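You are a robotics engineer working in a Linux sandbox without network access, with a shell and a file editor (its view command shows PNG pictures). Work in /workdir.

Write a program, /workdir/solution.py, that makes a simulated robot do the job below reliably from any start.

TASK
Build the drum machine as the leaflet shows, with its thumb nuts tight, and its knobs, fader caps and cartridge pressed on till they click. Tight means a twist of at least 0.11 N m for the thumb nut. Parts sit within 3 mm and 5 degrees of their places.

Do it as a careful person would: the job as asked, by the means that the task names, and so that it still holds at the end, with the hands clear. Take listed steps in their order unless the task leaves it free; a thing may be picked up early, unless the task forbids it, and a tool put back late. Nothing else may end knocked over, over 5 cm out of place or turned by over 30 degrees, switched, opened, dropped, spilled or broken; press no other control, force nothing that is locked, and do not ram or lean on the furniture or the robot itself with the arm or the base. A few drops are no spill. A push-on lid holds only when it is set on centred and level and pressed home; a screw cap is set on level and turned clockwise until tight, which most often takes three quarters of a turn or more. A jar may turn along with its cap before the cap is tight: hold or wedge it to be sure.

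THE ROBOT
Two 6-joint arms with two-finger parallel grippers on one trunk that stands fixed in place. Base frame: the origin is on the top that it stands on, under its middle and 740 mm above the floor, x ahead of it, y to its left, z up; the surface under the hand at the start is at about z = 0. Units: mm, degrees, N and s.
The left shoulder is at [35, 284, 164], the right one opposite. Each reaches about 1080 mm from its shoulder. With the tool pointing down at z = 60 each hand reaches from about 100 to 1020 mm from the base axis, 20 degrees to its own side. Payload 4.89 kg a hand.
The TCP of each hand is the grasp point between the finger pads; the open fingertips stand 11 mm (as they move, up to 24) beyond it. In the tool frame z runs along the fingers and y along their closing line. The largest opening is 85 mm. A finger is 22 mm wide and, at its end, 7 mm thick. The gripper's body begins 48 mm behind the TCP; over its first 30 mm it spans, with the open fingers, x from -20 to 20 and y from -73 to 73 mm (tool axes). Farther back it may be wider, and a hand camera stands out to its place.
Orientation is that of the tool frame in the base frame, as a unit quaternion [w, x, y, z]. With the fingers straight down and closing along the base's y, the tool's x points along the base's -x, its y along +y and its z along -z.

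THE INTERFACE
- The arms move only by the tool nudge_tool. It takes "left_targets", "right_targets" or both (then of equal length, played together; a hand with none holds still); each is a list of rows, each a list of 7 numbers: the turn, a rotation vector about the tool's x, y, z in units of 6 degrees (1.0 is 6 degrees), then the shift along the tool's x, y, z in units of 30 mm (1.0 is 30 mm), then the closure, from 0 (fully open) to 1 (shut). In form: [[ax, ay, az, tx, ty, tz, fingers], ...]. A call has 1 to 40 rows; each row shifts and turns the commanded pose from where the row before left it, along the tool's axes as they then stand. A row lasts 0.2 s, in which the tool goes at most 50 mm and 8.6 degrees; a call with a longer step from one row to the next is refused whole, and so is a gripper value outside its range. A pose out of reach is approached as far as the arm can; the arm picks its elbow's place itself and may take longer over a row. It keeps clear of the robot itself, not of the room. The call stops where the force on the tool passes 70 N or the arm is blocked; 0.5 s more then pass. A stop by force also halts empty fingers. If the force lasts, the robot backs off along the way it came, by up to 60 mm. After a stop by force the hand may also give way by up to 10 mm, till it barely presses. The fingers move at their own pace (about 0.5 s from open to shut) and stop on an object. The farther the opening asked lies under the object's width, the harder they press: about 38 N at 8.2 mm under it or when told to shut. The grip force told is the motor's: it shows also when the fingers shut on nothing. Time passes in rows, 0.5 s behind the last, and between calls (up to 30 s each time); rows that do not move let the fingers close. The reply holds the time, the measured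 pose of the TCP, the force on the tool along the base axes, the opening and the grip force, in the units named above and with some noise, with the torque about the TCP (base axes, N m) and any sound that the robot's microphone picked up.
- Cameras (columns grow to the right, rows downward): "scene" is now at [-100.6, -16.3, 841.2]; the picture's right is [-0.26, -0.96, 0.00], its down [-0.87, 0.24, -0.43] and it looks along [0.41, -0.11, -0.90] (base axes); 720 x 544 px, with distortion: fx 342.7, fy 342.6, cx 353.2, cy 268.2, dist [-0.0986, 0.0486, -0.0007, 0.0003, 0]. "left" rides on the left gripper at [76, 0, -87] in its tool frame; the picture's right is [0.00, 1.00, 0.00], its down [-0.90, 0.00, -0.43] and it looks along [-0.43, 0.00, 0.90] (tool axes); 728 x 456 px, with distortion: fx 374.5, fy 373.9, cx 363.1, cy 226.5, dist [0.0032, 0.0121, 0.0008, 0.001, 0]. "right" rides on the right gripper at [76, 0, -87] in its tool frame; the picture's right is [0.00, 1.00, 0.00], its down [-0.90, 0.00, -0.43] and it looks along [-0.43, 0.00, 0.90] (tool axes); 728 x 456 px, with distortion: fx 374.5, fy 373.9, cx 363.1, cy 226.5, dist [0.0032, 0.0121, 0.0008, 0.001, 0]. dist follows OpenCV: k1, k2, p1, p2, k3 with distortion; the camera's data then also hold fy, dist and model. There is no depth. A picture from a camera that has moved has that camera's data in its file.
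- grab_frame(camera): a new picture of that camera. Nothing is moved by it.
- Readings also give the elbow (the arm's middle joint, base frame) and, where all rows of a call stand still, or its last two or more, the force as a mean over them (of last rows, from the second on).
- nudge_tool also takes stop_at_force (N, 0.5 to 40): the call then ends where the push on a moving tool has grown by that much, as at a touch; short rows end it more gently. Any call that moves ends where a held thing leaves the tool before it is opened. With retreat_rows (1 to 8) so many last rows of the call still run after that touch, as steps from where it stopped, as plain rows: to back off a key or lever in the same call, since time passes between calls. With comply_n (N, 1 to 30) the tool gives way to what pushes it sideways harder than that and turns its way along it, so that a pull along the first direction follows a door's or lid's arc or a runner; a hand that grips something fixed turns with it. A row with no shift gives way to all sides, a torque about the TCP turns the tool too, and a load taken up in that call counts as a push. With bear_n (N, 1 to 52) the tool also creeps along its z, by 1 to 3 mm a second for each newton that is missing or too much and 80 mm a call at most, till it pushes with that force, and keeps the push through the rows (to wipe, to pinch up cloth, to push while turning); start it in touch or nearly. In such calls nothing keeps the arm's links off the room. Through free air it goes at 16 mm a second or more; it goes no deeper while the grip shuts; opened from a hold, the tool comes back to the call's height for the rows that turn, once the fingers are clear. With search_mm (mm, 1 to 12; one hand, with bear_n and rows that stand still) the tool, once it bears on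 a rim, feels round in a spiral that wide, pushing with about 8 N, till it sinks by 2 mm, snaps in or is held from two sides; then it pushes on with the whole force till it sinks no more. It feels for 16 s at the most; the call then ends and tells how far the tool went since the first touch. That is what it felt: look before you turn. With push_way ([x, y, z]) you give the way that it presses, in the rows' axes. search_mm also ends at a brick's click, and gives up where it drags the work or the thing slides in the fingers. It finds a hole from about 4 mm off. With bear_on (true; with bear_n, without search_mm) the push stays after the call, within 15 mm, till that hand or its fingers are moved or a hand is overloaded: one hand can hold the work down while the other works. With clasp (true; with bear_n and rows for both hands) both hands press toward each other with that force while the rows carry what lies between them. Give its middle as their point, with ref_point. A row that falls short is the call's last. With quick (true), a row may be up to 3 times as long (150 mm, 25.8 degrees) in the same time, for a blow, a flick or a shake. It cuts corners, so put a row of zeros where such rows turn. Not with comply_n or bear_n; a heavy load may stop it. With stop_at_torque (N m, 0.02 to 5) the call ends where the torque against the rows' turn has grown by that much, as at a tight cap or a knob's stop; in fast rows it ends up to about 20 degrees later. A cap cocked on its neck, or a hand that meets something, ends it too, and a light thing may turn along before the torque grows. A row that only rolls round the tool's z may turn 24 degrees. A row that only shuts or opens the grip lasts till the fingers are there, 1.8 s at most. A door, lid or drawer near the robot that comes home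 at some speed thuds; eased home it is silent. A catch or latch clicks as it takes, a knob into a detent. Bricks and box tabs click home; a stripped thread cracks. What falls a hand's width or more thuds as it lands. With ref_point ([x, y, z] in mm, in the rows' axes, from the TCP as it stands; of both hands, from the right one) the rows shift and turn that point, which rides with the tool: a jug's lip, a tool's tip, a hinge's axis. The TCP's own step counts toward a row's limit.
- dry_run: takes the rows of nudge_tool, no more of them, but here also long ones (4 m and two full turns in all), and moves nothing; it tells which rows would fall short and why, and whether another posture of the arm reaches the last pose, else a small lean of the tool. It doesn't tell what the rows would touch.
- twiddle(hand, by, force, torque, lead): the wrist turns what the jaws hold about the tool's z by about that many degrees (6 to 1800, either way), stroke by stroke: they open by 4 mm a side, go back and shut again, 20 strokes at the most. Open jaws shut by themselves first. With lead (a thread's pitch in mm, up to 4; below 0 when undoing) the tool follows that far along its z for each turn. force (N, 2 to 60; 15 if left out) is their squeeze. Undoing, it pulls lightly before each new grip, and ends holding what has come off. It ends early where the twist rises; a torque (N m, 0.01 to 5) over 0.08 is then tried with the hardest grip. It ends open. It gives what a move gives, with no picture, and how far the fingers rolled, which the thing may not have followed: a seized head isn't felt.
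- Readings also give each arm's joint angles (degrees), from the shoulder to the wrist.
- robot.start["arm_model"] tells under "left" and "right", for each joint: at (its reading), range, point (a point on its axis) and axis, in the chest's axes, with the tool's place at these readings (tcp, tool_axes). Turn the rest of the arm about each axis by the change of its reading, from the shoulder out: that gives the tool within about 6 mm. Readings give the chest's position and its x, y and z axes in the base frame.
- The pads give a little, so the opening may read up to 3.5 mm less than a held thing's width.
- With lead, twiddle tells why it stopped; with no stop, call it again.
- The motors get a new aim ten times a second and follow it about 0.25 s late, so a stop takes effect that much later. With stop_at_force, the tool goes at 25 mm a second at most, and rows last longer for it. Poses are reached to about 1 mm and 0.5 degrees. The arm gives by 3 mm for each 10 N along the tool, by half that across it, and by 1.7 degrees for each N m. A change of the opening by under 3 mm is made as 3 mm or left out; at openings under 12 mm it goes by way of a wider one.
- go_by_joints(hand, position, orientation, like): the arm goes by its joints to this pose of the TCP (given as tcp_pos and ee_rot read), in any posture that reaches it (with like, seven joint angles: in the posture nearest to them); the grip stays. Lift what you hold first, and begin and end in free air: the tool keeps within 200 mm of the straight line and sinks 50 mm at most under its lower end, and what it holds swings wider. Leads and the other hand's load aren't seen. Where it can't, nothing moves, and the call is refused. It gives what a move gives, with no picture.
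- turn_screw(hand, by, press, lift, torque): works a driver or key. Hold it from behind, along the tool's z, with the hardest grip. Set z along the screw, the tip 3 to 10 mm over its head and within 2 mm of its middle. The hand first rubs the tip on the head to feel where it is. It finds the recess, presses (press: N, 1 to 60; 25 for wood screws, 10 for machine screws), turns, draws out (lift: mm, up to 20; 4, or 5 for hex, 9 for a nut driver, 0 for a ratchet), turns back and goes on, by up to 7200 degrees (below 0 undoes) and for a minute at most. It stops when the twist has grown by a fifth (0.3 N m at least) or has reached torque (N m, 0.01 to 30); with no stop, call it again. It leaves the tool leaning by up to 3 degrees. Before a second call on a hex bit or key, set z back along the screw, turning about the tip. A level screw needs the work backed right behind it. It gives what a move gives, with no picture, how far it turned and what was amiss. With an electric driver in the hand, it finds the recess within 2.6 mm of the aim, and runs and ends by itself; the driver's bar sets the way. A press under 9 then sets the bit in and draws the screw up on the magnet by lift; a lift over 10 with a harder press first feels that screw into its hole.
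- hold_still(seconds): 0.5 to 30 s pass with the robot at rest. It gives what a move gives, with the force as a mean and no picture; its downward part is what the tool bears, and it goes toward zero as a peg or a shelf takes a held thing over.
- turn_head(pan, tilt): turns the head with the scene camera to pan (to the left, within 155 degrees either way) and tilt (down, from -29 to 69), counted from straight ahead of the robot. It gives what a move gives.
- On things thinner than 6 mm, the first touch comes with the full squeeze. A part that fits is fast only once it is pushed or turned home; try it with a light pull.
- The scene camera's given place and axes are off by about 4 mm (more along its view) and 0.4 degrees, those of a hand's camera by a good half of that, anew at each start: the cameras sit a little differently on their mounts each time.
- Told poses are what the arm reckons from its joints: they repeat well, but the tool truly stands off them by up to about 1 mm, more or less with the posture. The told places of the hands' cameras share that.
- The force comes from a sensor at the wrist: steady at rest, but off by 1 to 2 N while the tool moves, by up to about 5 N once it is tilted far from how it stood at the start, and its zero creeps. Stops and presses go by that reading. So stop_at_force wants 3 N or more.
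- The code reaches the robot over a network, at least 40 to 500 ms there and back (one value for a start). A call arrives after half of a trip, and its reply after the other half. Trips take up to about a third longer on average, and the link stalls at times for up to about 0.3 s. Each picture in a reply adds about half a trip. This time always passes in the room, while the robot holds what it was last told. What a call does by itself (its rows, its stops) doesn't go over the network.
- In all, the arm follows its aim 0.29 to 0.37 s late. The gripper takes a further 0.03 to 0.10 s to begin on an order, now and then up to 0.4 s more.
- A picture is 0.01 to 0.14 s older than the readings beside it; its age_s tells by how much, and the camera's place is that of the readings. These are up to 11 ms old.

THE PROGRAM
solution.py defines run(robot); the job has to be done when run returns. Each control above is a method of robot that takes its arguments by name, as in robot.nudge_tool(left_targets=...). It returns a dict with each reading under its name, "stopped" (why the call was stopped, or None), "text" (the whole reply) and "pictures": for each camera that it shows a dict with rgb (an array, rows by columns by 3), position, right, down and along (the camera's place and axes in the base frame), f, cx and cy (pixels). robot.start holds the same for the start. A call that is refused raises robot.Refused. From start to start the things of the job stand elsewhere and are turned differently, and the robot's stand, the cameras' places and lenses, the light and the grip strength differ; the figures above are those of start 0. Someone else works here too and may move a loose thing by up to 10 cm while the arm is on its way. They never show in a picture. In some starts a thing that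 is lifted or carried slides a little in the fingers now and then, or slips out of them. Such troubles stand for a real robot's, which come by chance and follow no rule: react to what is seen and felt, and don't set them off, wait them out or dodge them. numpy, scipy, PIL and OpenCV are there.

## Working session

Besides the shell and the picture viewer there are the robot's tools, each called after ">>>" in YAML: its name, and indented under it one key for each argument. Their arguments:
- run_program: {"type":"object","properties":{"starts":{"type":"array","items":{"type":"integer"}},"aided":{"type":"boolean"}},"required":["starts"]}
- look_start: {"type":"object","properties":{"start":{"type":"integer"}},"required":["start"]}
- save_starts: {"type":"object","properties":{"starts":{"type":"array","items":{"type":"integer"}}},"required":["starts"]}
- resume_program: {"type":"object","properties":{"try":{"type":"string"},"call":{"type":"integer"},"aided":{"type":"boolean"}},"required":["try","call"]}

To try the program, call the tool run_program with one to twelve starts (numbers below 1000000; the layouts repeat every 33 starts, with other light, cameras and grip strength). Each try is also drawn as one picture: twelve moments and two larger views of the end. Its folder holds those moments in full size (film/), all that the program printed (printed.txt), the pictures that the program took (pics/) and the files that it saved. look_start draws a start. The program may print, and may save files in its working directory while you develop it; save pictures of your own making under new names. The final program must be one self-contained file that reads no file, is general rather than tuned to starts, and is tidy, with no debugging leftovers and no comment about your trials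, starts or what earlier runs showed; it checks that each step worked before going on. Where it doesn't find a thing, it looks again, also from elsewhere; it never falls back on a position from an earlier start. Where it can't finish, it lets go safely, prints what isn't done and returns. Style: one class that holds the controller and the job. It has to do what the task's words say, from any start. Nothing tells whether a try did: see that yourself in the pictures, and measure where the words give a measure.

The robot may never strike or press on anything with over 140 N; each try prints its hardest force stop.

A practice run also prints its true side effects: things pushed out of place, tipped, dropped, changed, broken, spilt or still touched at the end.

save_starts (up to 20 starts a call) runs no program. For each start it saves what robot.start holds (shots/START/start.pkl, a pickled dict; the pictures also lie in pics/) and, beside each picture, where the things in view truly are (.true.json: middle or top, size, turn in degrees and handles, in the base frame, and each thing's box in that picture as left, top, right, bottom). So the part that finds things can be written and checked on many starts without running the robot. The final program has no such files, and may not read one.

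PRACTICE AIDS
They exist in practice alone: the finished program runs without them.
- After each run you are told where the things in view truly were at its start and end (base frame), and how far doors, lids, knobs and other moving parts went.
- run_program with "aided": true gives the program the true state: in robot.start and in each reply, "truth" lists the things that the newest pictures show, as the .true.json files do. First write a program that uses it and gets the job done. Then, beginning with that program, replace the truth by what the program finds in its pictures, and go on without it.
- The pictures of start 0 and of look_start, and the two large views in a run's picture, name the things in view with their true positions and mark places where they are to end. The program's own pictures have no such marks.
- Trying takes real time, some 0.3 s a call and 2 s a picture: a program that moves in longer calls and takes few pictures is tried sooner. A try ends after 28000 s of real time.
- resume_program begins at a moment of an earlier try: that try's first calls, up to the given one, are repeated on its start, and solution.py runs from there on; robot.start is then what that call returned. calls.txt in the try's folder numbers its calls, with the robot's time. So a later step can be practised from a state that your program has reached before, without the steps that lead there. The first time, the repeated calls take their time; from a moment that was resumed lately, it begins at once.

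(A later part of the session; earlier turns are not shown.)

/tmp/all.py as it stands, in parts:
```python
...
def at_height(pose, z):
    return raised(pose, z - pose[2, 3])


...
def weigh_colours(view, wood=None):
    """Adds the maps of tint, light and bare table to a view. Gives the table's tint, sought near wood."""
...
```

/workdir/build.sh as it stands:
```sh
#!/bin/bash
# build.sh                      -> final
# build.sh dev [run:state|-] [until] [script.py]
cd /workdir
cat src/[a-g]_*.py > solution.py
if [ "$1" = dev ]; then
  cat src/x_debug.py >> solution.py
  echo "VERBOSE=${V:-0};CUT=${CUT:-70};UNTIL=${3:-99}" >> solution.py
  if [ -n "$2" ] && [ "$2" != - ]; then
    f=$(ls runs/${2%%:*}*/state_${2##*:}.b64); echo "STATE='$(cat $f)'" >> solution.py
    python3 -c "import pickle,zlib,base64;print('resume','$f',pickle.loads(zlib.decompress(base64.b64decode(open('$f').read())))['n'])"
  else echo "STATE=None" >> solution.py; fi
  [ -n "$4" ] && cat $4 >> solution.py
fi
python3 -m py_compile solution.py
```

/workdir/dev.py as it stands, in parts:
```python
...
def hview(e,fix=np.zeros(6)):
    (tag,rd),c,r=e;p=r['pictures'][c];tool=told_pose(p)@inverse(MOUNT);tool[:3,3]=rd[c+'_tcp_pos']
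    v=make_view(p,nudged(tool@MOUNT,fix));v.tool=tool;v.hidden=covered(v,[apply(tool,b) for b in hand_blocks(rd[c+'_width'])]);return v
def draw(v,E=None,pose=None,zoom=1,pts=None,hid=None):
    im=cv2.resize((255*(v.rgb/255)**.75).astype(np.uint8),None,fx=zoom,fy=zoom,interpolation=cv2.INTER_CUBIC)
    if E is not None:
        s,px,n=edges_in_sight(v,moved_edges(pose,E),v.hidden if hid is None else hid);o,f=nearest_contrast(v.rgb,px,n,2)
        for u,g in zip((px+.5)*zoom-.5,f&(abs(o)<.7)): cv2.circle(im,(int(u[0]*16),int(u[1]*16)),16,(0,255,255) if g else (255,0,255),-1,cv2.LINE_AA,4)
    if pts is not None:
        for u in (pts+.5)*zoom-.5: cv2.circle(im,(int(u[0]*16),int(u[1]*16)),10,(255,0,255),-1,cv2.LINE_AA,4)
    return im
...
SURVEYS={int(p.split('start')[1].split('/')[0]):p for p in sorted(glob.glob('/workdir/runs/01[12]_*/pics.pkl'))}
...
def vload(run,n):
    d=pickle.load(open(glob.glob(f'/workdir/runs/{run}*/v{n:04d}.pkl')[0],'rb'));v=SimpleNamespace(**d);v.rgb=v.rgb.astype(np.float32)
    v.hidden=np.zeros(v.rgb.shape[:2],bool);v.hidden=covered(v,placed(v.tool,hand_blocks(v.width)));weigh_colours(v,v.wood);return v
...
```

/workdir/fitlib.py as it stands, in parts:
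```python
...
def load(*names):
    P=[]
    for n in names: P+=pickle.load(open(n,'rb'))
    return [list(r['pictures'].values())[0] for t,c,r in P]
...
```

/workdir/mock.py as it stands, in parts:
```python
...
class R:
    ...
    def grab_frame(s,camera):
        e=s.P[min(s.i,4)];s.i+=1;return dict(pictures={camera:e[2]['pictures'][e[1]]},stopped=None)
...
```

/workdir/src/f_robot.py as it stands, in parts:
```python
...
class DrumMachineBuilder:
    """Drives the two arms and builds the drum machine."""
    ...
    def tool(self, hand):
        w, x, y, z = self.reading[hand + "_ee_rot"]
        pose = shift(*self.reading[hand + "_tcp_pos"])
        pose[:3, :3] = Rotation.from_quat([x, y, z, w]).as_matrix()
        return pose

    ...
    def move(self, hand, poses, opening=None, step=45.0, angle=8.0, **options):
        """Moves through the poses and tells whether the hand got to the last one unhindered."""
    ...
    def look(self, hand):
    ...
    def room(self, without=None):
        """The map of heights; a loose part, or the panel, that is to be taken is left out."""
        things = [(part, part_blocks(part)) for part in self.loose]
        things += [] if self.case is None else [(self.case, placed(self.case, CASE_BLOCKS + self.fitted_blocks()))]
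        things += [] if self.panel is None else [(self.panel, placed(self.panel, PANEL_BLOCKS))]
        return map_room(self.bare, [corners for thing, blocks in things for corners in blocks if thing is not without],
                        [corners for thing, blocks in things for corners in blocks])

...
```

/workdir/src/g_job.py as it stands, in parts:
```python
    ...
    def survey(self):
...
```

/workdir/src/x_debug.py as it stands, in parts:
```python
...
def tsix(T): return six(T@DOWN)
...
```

```bash
cd /workdir && cat runs/022_start3/printed.txt | cut -c1-220 | head -50; cat > t18.py <<'E'
from dev import *
ims=[]
for n in (36,39,41,43,45):
    v=vload('022',n);ims.append(cv2.resize(draw(v)[100:456,180:550],None,fx=1.3,fy=1.3))
ims.append(ims[0]*0)
im=np.vstack([np.hstack(ims[:3]),np.hstack(ims[3:6])])
cv2.imwrite('view/a.png',im[...,::-1])
E
python3 t18.py
```

```text
 take #15 black cap left [415.9  94.5   7.   90.   -0.   80.2] cost 14 RELAY [425.  117.6  21.4   0.   65.   60. ] tool [  0.  -15.  170.2]
 mount left [-0.9  1.1  0.2] [-0.4 -0.8 -0.1]
  note #29 lag 2.1 0.3
  note #30 then 2.2 0.3
   #37 nudge l {} [423.6, 117.5, 86.8] F [-1.4, -3.8, 1.7] w 24.0  
   #38 nudge l {'stop_at_force': 8.61} [424.0, 117.3, 21.2] F [-1.8, -3.3, 6.0] w 24.0  
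   #40 nudge l {} [424.1, 117.4, 21.3] F [-1.1, -3.2, 0.7] w 30.4  
   #42 nudge l {} [424.0, 117.4, 31.5] F [-0.7, -4.0, 1.0] w 30.4  
 take #45 black cap left [228.5 113.1   7.   90.   -0.  -97.6] cost 10 RELAY [425.  115.6  21.4   0.   65.   60. ] tool [  0.  -15.   -7.6]
  note #55 lag 2.1 0.2
  note #56 then 2.2 0.3
   #58 nudge l {} [425.1, 114.5, 85.1] F [-1.8, -3.9, 0.6] w 24.0  
   #59 nudge l {'stop_at_force': 8.61} [424.4, 114.8, 36.5] F [-1.4, -4.9, 4.0] w 24.0 stopped in row 13 (left hand): the force on the to 
   #60 nudge l {'stop_at_force': 8.61} [424.4, 114.3, 36.6] F [-1.3, -3.9, 4.4] w 24.0 stopped in row 3 (left hand): the force on the too 
   #62 nudge l {} [424.6, 115.2, 36.3] F [-1.0, -3.9, 0.7] w 30.4  
   #64 nudge l {} [424.2, 115.2, 48.1] F [-1.2, -3.2, 0.5] w 30.4  
END #67 t=137
```

View /workdir/view/a.png

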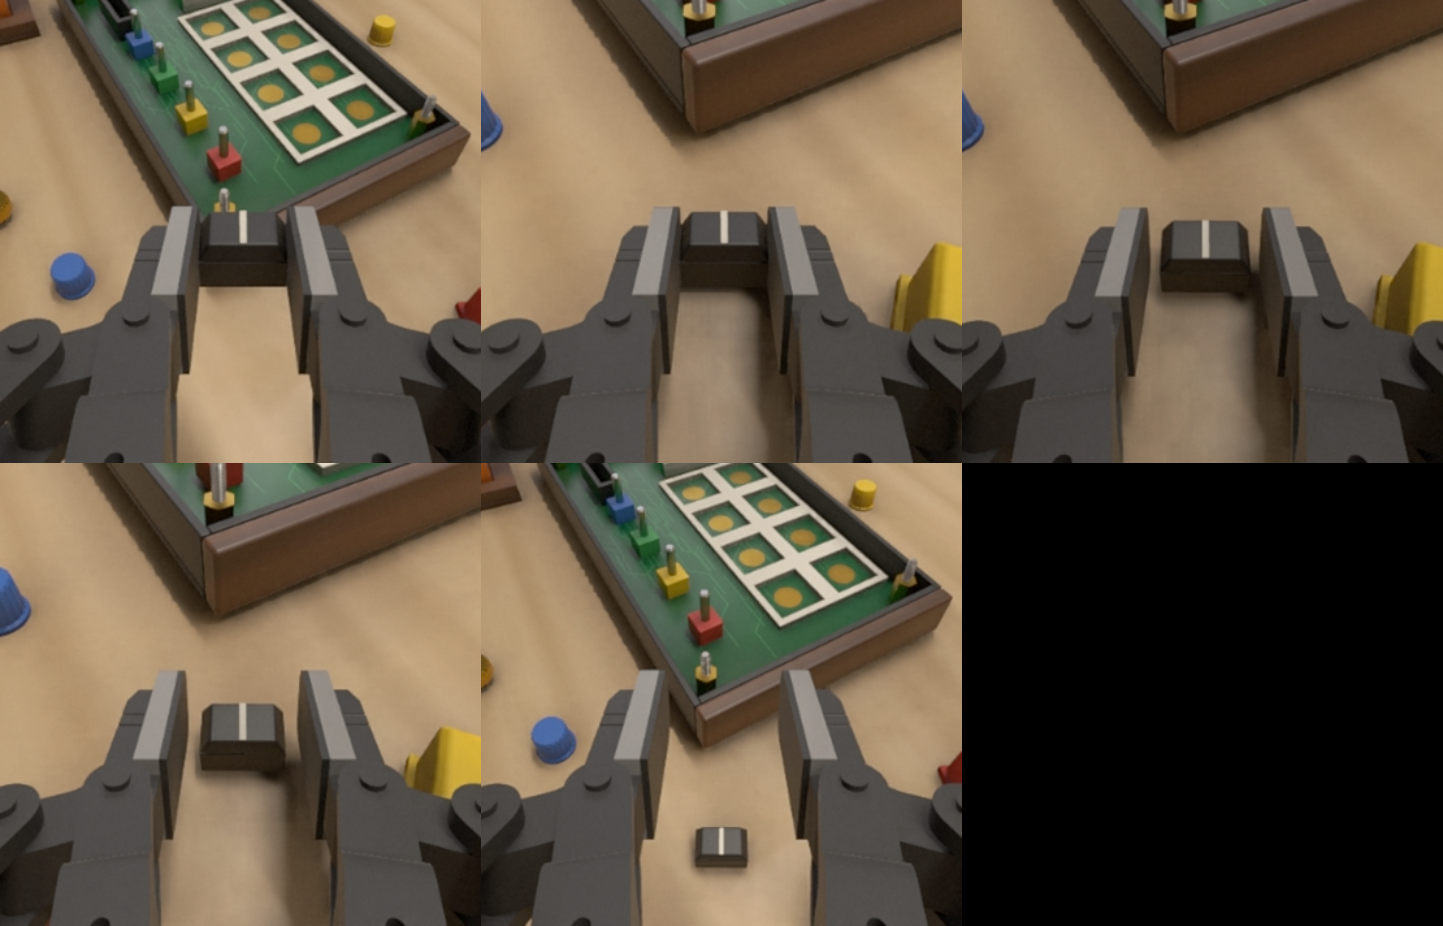

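```bash
cd /workdir && cat runs/021_start3/printed.txt | cut -c1-230 | head -70; cat runs/021_start3/calls.txt | tail -60 | cut -c1-150 | head -70
```

```text
== 18 fader cap #192 t=382 cpu=1
 take #192 black cap left [227.  113.2   7.   90.   -0.  -99.9] cost 7 RELAY [366.  218.   21.4   0.   65.   90. ] tool [ -0.  -15.   -9.9]
 take #207 black cap left [366. 200.   0.   0.   0.   0.] cost 1  tool [ 0. -0. 90.]
  take FAILED #209 36.5
 take #209 black cap left [367.6 263.4   7.   90.    0.   -1.3] cost 7 RELAY [370.  221.6  21.1  -0.   65.   90. ] tool [  0.  -25.   88.7]
 take #223 black cap left [370. 200.   0.   0.   0.   0.] cost 1  tool [ -0.  -0. -90.]
  take FAILED #225 35.8
 take #225 black cap left [371.6 215.5   0.    0.    0.    4. ] cost 1  tool [ -0.  -0. -86.]
  held #234 [-0.7 -0.   0.7] [ 0.  -0.2 -0. ] 0.98 40 case [ 313.9 -100.3    0.2  -89.7] []
  note #240 cap 1.2
   #241 nudge l {'bear_n': 25, 'search_mm': 3} [268.4, -175.1, 66.5] F [0.3, -1.6, -1.4] w 24.0 stopped in row 6 (left hand): it sank and bears again, or is held from two sides; the commanded pose is now the measured one {'the lef
  note #241 after -0.7
  note #245 top 0.3
== 19 fader cap #247 t=483 cpu=4
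 take #247 black cap left [416.9  92.3   7.   90.   -0.   79.9] cost 8 RELAY [242.  116.   21.4   0.   65.  180. ] tool [  0.  -15.  169.9]
   #259 nudge l {'stop_at_force': np.float64(8.60516964365568)} [242.4, 116.1, 25.7] F [-1.2, -1.5, -0.5] w 24.0 stopped in row 15 (left hand): the arm was blocked (forearm on something outside); the commanded pose is now the meas
   #260 nudge l {'stop_at_force': np.float64(8.60516964365568)} [242.5, 116.0, 26.1] F [-1.6, -1.7, -0.9] w 24.0 stopped in row 2 (left hand): the arm was blocked (forearm on something outside); the commanded pose is now the measu
 take #262 black cap left [260. 116.   0.   0.   0.  90.] cost 2  tool [ 0. -0. -0.]
  held #270 [-0.4 -0.   0.8] [-0.  -0.1  0. ] 0.88 36 case [ 314.  -100.2    0.1  -89.8] []
   #276 nudge l {'stop_at_force': np.float64(5.006116634554988)} [293.5, -203.5, 66.5] F [0.4, -2.2, -1.9] w 24.0 stopped in row 6 (left hand): the force on the tool changed by as much as was asked; the commanded pose now lies on 
  note #276 cap -0.1
   #277 nudge l {'bear_n': 25, 'search_mm': 3} [293.4, -203.4, 66.1] F [-1.0, -0.5, 1.5] w 24.0 stopped in row 6 (left hand): it sank and bears again, or is held from two sides; the commanded pose is now the measured one {'the lef
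  note #277 after -0.5
  note #281 top 0.4
   #282 nudge l {'bear_n': 32} [294.4, -204.0, 79.0] F [-4.4, 7.0, 31.4] w 0.0  {'hardest press of base, trunk or arm so f': '69 N', 'stops so far': '2'}
  note #283 lag 13.6 0.1
  note #284 then 13.6 0.1
  note #286 top 0.4
== 20 cartridge #288 t=565 cpu=5
 take #291 orange cartridge right [ 439.9 -253.1    4.3   -2.5   -0.1  -94.4] cost 0  tool [ -2.5  -0.1 -94.4]
  held #302 [-0.5  0.6 -0.2] [-0.1 -0.1  0.1] 0.25 13 case [ 312.6 -100.2   -0.   -89.4] []
  note #306 cartridge 15.2
   #307 nudge r {'bear_n': 25, 'search_mm': 3} [362.5, -185.0, 66.1] F [0.1, 0.1, 3.2] w 9.9 stopped in row 6 (right hand): it sank and bears again, or is held from two sides; the commanded pose is now the measured one {'the right
  note #307 after -3.1
  note #311 top -0.4
END #313 t=610
254 497.7 s nudge_tool
255 499.0 s nudge_tool
256 501.1 s nudge_tool
257 505.1 s nudge_tool
258 506.5 s nudge_tool
259 510.1 s nudge_tool
260 511.0 s nudge_tool
261 512.4 s nudge_tool
262 514.5 s nudge_tool
263 520.7 s nudge_tool
264 520.9 s grab_frame
265 522.2 s nudge_tool
266 526.8 s nudge_tool
267 528.2 s nudge_tool
268 530.4 s nudge_tool
269 534.3 s nudge_tool
270 534.5 s grab_frame
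271 535.8 s nudge_tool
272 538.1 s nudge_tool
273 539.3 s nudge_tool
274 540.4 s nudge_tool
275 541.6 s nudge_tool
276 543.5 s nudge_tool
277 550.3 s nudge_tool
278 551.7 s nudge_tool
279 553.2 s nudge_tool
280 554.6 s nudge_tool
281 556.2 s nudge_tool
282 558.2 s nudge_tool
283 559.7 s nudge_tool
284 560.9 s nudge_tool
285 562.0 s nudge_tool
286 563.1 s nudge_tool
287 564.9 s nudge_tool
288 565.0 s grab_frame
289 569.8 s nudge_tool
290 572.8 s nudge_tool
291 572.9 s grab_frame
292 577.3 s nudge_tool
293 577.5 s grab_frame
294 578.8 s nudge_tool
295 582.1 s nudge_tool
296 583.3 s nudge_tool
297 584.4 s nudge_tool
298 585.6 s nudge_tool
299 586.9 s nudge_tool
300 588.9 s nudge_tool
301 590.6 s nudge_tool
302 590.8 s grab_frame
303 592.0 s nudge_tool
304 594.0 s nudge_tool
305 595.7 s nudge_tool
306 596.8 s nudge_tool
307 602.5 s nudge_tool
308 604.0 s nudge_tool
309 605.5 s nudge_tool
310 606.8 s nudge_tool
311 608.5 s nudge_tool
312 610.2 s nudge_tool
313 610.4 s grab_frame
```

```bash
cd /workdir && sed -n 190,226p runs/021_start3/calls.txt | tr '\n' ';'; ls runs/021_start3 runs/021_start3/film | tr '\n' ' '; diff <(sed -n '/def set_down(/,/def sight_held/p' runs/021_start3/solution.py) <(sed -n '/def set_down(/,/def sight_held/p' src/g_job.py)
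```

```text
190 380.5 s nudge_tool;191 382.3 s nudge_tool;192 382.4 s grab_frame;193 384.9 s nudge_tool;194 385.0 s grab_frame;195 386.4 s nudge_tool;196 390.9 s nudge_tool;197 392.1 s nudge_tool;198 393.2 s nudge_tool;199 394.4 s nudge_tool;200 395.8 s nudge_tool;201 397.9 s nudge_tool;202 402.7 s nudge_tool;203 404.1 s nudge_tool;204 406.7 s nudge_tool;205 407.7 s nudge_tool;206 408.8 s nudge_tool;207 410.8 s nudge_tool;208 413.9 s nudge_tool;209 414.0 s grab_frame;210 416.8 s nudge_tool;211 416.9 s grab_frame;212 418.3 s nudge_tool;213 422.8 s nudge_tool;214 424.2 s nudge_tool;215 426.4 s nudge_tool;216 430.9 s nudge_tool;217 432.3 s nudge_tool;218 434.6 s nudge_tool;219 435.9 s nudge_tool;220 437.3 s nudge_tool;221 438.3 s nudge_tool;222 440.1 s nudge_tool;223 442.1 s nudge_tool;224 448.1 s nudge_tool;225 448.2 s grab_frame;226 449.7 s nudge_tool;runs/021_start3: calls.txt film film.png pics printed.txt solution.py state_18.b64 state_19.b64 state_20.b64 state_end.b64 state_last.b64 v0194.pkl v0209.pkl v0211.pkl v0225.pkl v0227.pkl v0234.pkl v0247.pkl v0249.pkl v0264.pkl v0270.pkl v0288.pkl v0291.pkl v0293.pkl v0302.pkl v0313.pkl  runs/021_start3/film: 00_382s.png 01_403s.png 02_424s.png 03_424s.png 04_448s.png 05_473s.png 06_499s.png 07_527s.png 08_555s.png 09_555s.png 10_584s.png 11_610s.png 
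```

```bash
cd /workdir && cat > e3.py <<'E'
def script(s):
    h='left';s.opening[h]=0;T=s.tool(h);print(tsix(T))
    goal=at_height(T,20.4)
    for i in range(5):
        ok=s.move(h,[goal],step=5.0,angle=2.0,stop_at_force=8.6)
        if i==0: s.look(h);s.robot.grab_frame(camera='scene')
        if ok: break
    s.look(h)
E
V=1 CUT=200 ./build.sh dev - 99 e3.py
```

```text
(no output)
```

>>> resume_program:
  try: "021_start3"
  call: 203

```text
start 3: the program ran to its end; ended at 411 s after 8 calls; force stops 0; side effects: dm fader1 is still touched; va power1 is still touched; picture: runs/023_start3/film.png
truly, at the start (base frame, mm): drum machine case middle [313.0, -100.0, 25.0], turned -90.0 degrees; red pad middle [83.0, 139.0, 15.0], turned -63.0 degrees; red pad middle [290.0, 144.0, 15.0], turned -115.0 degrees; yellow pad middle [291.0, 201.0, 15.0], turned -86.0 degrees; yellow pad middle [377.0, 152.0, 15.0], turned -50.0 degrees; green pad middle [148.0, 217.0, 15.0], turned 28.0 degrees; green pad middle [244.0, 312.0, 15.0], turned 70.0 degrees; blue pad middle [456.0, 300.0, 15.0], turned -104.0 degrees; blue pad middle [531.0, 155.0, 15.0], turned 169.0 degrees; top panel middle [267.0, -469.0, 18.0], turned -105.0 degrees; thumb nut middle [493.0, -53.0, 8.0], turned 119.0 degrees; thumb nut middle [577.0, 231.0, 8.0], turned 163.0 degrees; thumb nut middle [219.0, 174.0, 8.0], turned -37.0 degrees; thumb nut middle [154.0, 136.0, 8.0], turned 99.0 degrees; red knob middle [474.0, 111.0, 9.0], turned 49.0 degrees; yellow knob middle [180.0, -76.0, 9.0], turned 121.0 degrees
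truly, at the end (base frame, mm): drum machine case middle [313.0, -100.0, 25.0], turned -90.0 degrees; red pad middle [302.0, -8.0, 29.0], turned -90.0 degrees; red pad middle [258.0, -8.0, 29.0], turned -90.0 degrees; yellow pad middle [258.0, -52.0, 29.0], turned -90.0 degrees; yellow pad middle [302.0, -52.0, 29.0], turned -90.0 degrees; green pad middle [302.0, -96.0, 29.0], turned 0.0 degrees; green pad middle [258.0, -96.0, 29.0], turned 1.0 degrees; blue pad middle [302.0, -140.0, 29.0], turned -90.0 degrees; blue pad middle [258.0, -140.0, 29.0], turned -180.0 degrees; top panel middle [314.0, -100.0, 52.0], turned -90.0 degrees; thumb nut middle [493.0, -53.0, 8.0], turned 119.0 degrees; thumb nut middle [577.0, 231.0, 8.0], turned 163.0 degrees; thumb nut middle [219.0, 174.0, 8.0], turned -37.0 degrees; thumb nut middle [154.0, 136.0, 8.0], turned 99.0 degrees; red knob middle [474.0, 111.0, 9.0], turned 49.0 degrees; yellow knob middle [180.0, -76.0, 9.0], turned 121.0 degrees
[366.4 217.1  86.4   0.2  65.   90.3]
   #1 nudge l {'stop_at_force': 8.6} [366.8, 217.3, 52.4] F [-1.9, -2.9, 2.0] w 24.0 stopped in row 10 (left hand): the force on the tool changed by as much as was asked; the commanded pose now lies on the row's line, as far along as the tool got 
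   #4 nudge l {'stop_at_force': 8.6} [366.9, 217.8, 52.0] F [-0.8, -0.9, -1.2] w 24.0 stopped in row 2 (left hand): the force on the tool changed by as much as was asked; the commanded pose now lies on the row's line, as far along as the tool got 
   #5 nudge l {'stop_at_force': 8.6} [366.5, 217.6, 52.9] F [-1.7, -5.1, 6.1] w 24.0 stopped in row 2 (left hand): the force on the tool changed by as much as was asked; the commanded pose now lies on the row's line, as far along as the tool got 
   #6 nudge l {'stop_at_force': 8.6} [366.9, 217.6, 53.7] F [0.2, -2.8, 1.9] w 24.0 stopped in row 2 (left hand): the force on the tool changed by as much as was asked; the commanded pose now lies on the row's line, as far along as the tool got 
   #7 nudge l {'stop_at_force': 8.6} [366.7, 217.7, 54.1] F [-2.3, -6.6, 11.6] w 24.0 stopped in row 2 (left hand): the force on the tool changed by as much as was asked; the commanded pose now lies on the row's line, as far along as the tool got 
END #8 t=411
```

View /workdir/runs/023_start3/film.png

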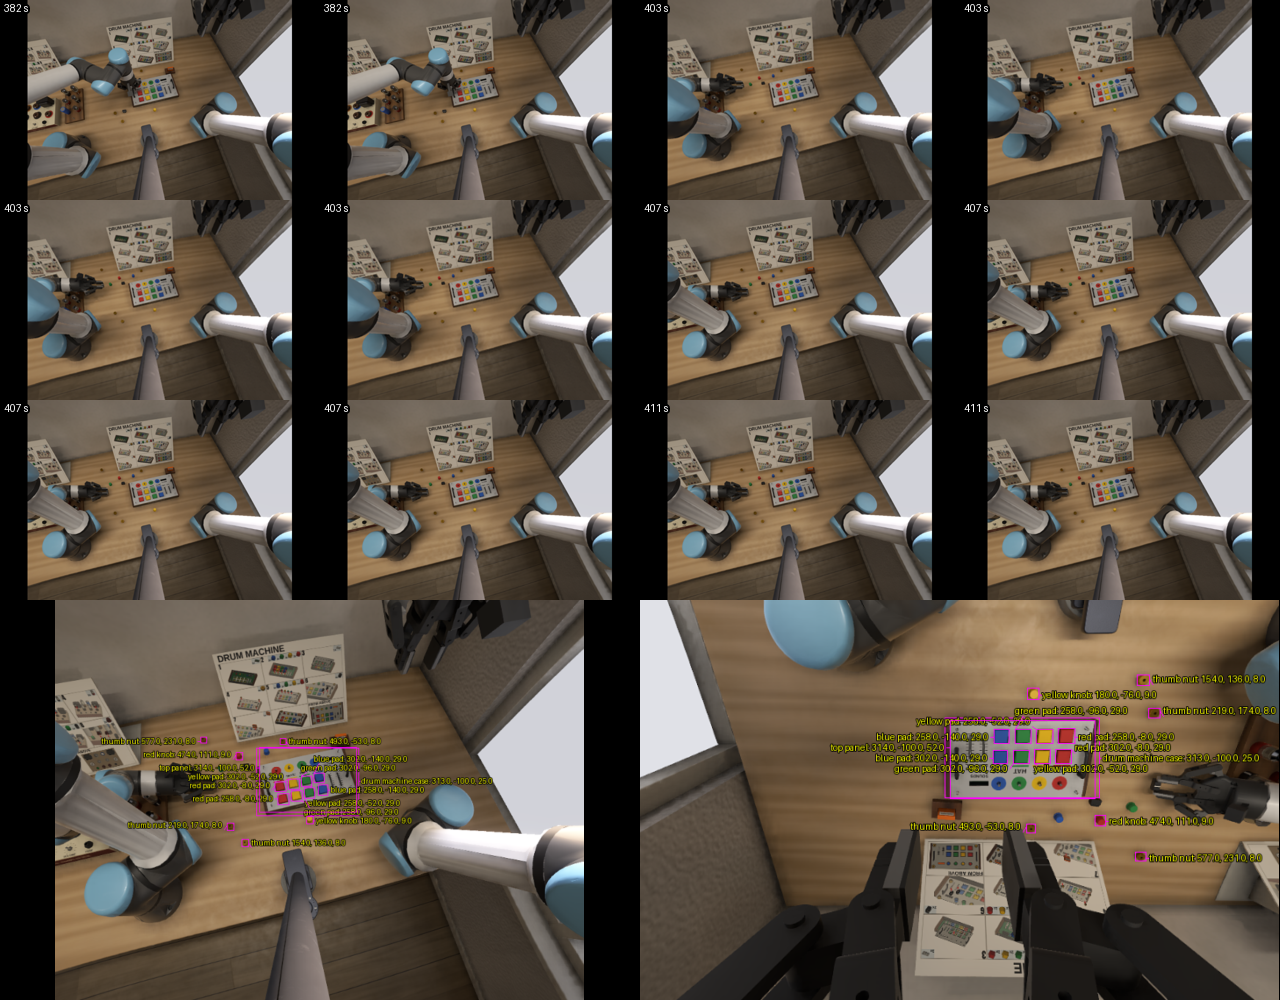

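```bash
cd /workdir && cat > t19.py <<'E'
from dev import *
ims=[cv2.resize(cv2.imread(f'shots/{k}/pics/000_scene.png')[60:460,:560],None,fx=.68,fy=.68,interpolation=cv2.INTER_AREA) for k in (0,1,2,4,6,7,8,9,11,12,13,14,15,16,17,18)]
cv2.imwrite('view/a.png',np.vstack([np.hstack(ims[i:i+4]) for i in range(0,16,4)]))
E
python3 t19.py
```

```text
(no output)
```

View /workdir/view/a.png

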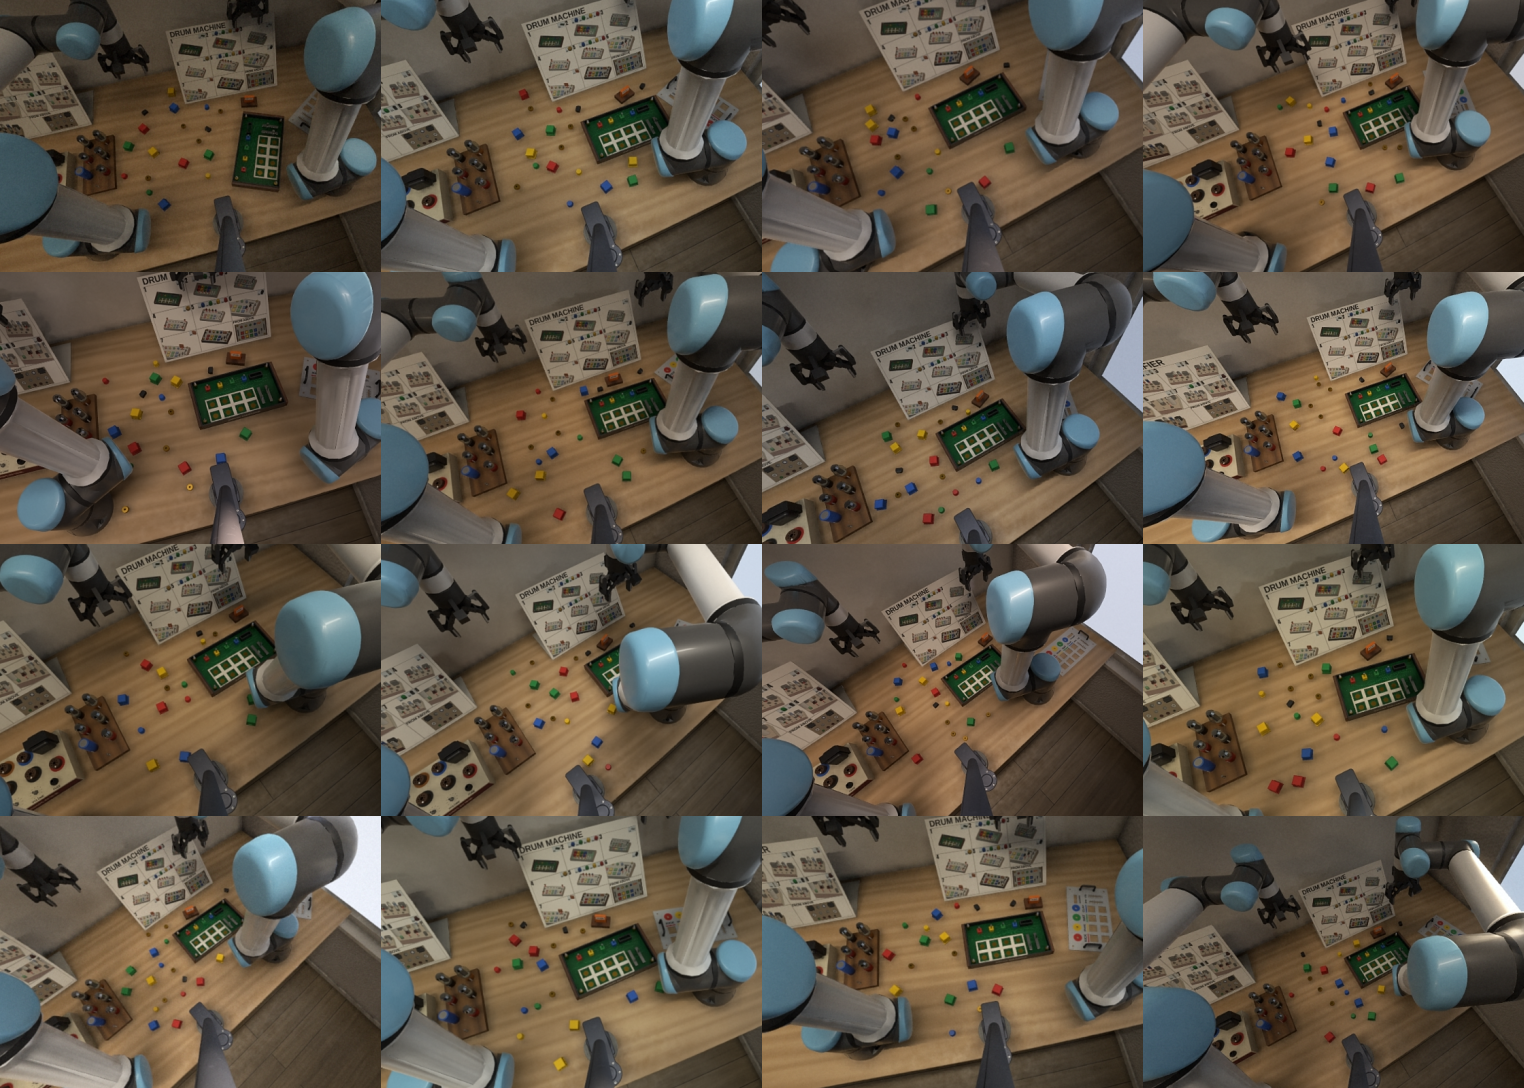

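```bash
cd /workdir && cat > t20.py <<'E'
from mock import *
ims=[]
for k in (0,12,5,10,19,24,27,31):
    b=DrumMachineBuilder(R(k));b.survey();r=b.room()
    im=cv2.applyColorMap(np.clip(np.sqrt(r.tight/280)*255,0,255).astype(np.uint8),cv2.COLORMAP_JET);im[b.bare&(r.tight==0)]=(200,200,200)
    for y in (-400,0,330,400): im[int((y+1100)/2)]=255
    ims.append(np.rot90(im[150:,40:440],1)[:,::-1][:, :].copy())
ims=[cv2.resize(i,None,fx=.68,fy=.68,interpolation=cv2.INTER_AREA) for i in ims]+[None];ims[-1]=ims[0]*0
cv2.imwrite('view/a.png',np.vstack([np.hstack(ims[i:i+3]) for i in (0,3,6)]))
E
python3 t20.py
```

```text
(no output)
```

View /workdir/view/a.png

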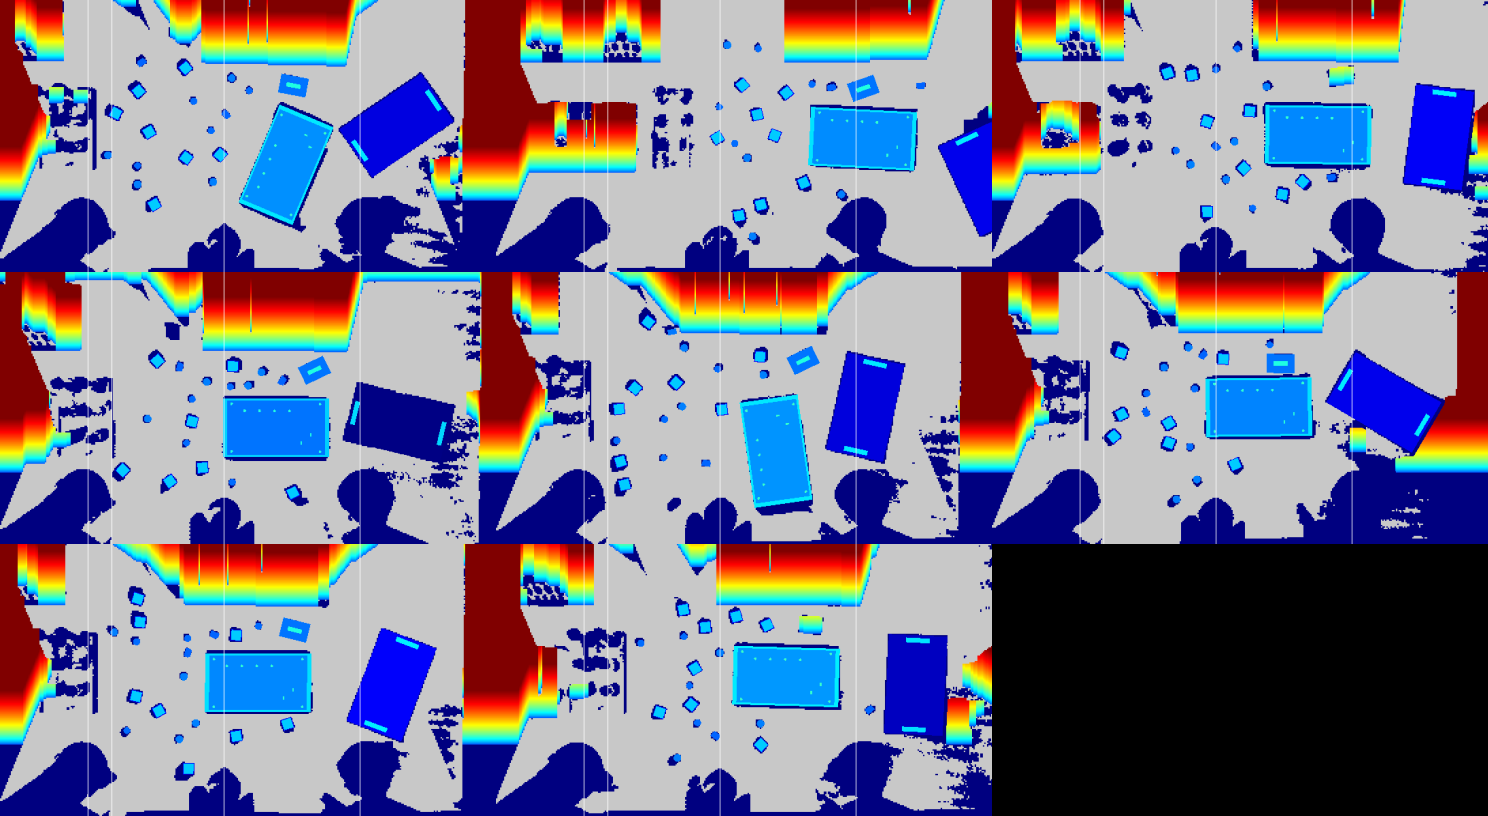

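```bash
cd /workdir && cat > t21.py <<'E'
from dev import *
ims=[]
for k,i in ((0,3),(12,3),(5,4)):
    e=pickle.load(open(SURVEYS[k],'rb'))[i];v=hview(e);weigh_colours(v)
    logs=np.log(cv2.GaussianBlur(v.rgb,(0,0),.7)+6).max(2);us=np.median(logs[v.table])
    a=draw(v);b=cv2.applyColorMap(np.clip((logs-us+1.5)*128,0,255).astype(np.uint8),cv2.COLORMAP_JET)[...,::-1].copy();b[~v.table]//=3
    ims.append(np.hstack([a,b]))
cv2.imwrite('view/a.png',cv2.resize(np.vstack(ims),None,fx=.85,fy=.85,interpolation=cv2.INTER_AREA)[...,::-1])
E
python3 t21.py
```

```text
(no output)
```

View /workdir/view/a.png

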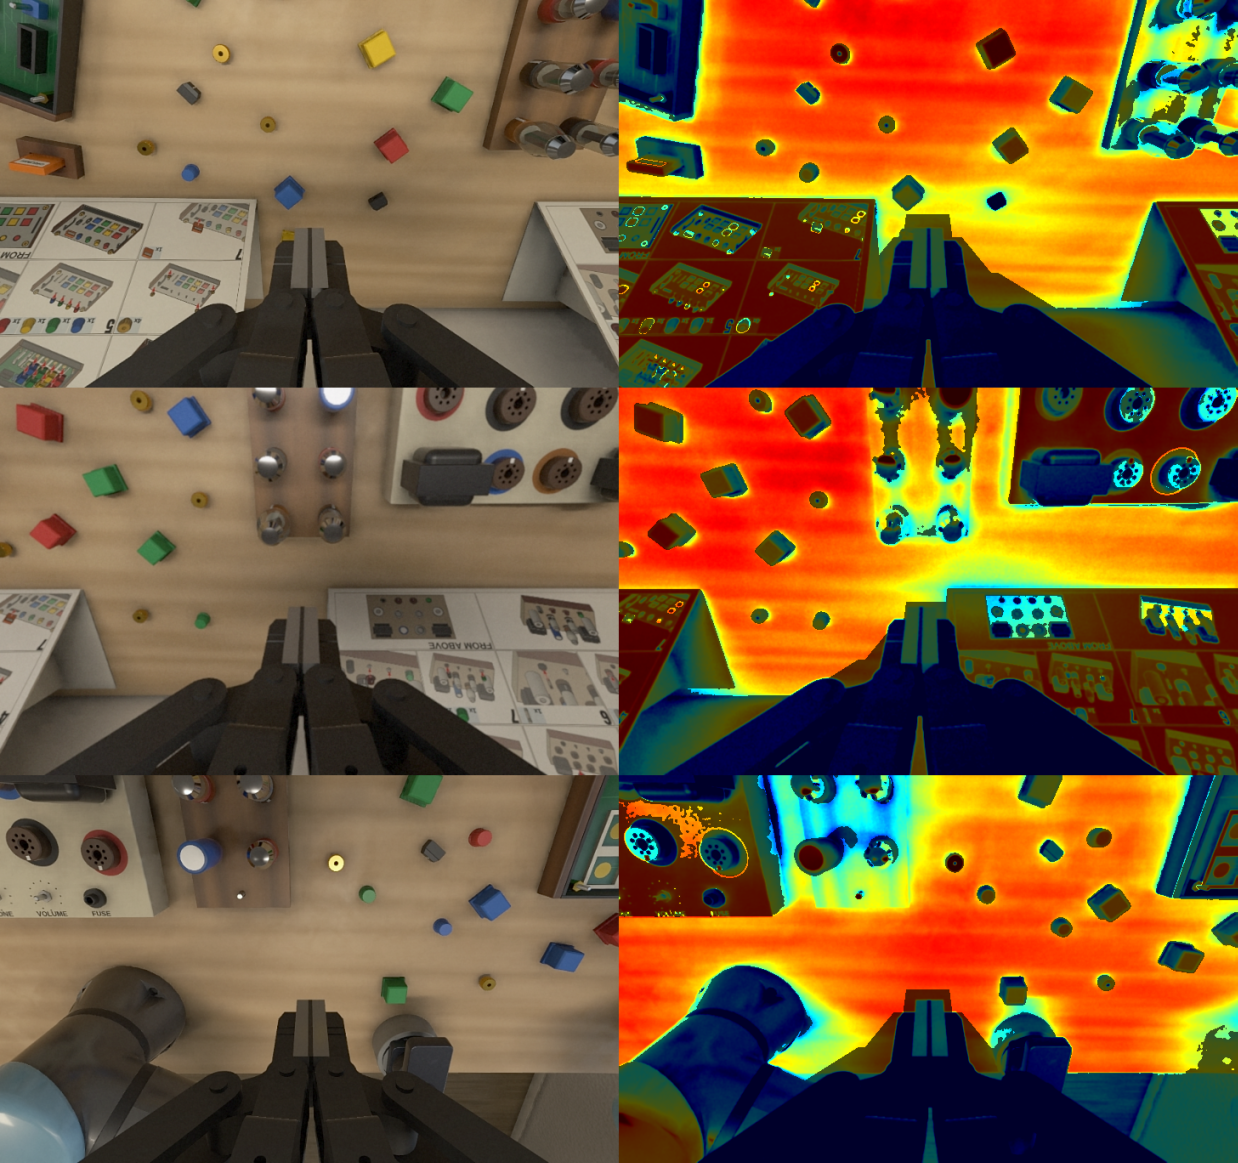

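```bash
cd /workdir && for r in runs/01[1-9]* runs/02*; do echo "$r $(stat -c %y $r/solution.py | cut -c12-19) $(stat -c %y $r/film.png | cut -c12-19) $(tail -1 $r/calls.txt)"; done
```

```text
runs/011_start0 05:18:19 00:00:00 15 40.9 s grab_frame
runs/011_start12 05:18:18 00:00:00 15 42.6 s grab_frame
runs/012_start10 05:20:05 00:00:00 15 39.9 s grab_frame
runs/012_start19 05:20:04 00:00:00 15 37.9 s grab_frame
runs/012_start24 05:20:07 00:00:00 15 39.4 s grab_frame
runs/012_start27 05:20:26 00:00:00 15 37.8 s grab_frame
runs/012_start31 05:20:22 00:00:00 15 38.9 s grab_frame
runs/012_start5 05:20:06 00:00:00 15 46.4 s grab_frame
runs/013_start3 05:38:05 00:00:00 5 8.6 s grab_frame
runs/014_start3 05:39:10 00:00:00 170 341.9 s nudge_tool
runs/015_start3 05:48:08 00:00:00 192 382.4 s grab_frame
runs/016_start3 05:54:39 00:00:00 213 499.4 s grab_frame
runs/017_start3 06:01:40 00:00:00 227 588.4 s grab_frame
runs/018_start3 06:06:11 00:00:00 296 653.4 s grab_frame
runs/019_start3 06:10:45 00:00:00 269 683.9 s grab_frame
runs/020_start3 06:18:31 00:00:00 309 658.7 s grab_frame
runs/021_start3 06:26:00 00:00:00 313 610.4 s grab_frame
runs/022_start3 06:33:59 00:00:00 67 136.7 s grab_frame
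runs/023_start3 06:38:32 00:00:00 211 411.4 s grab_frame
```

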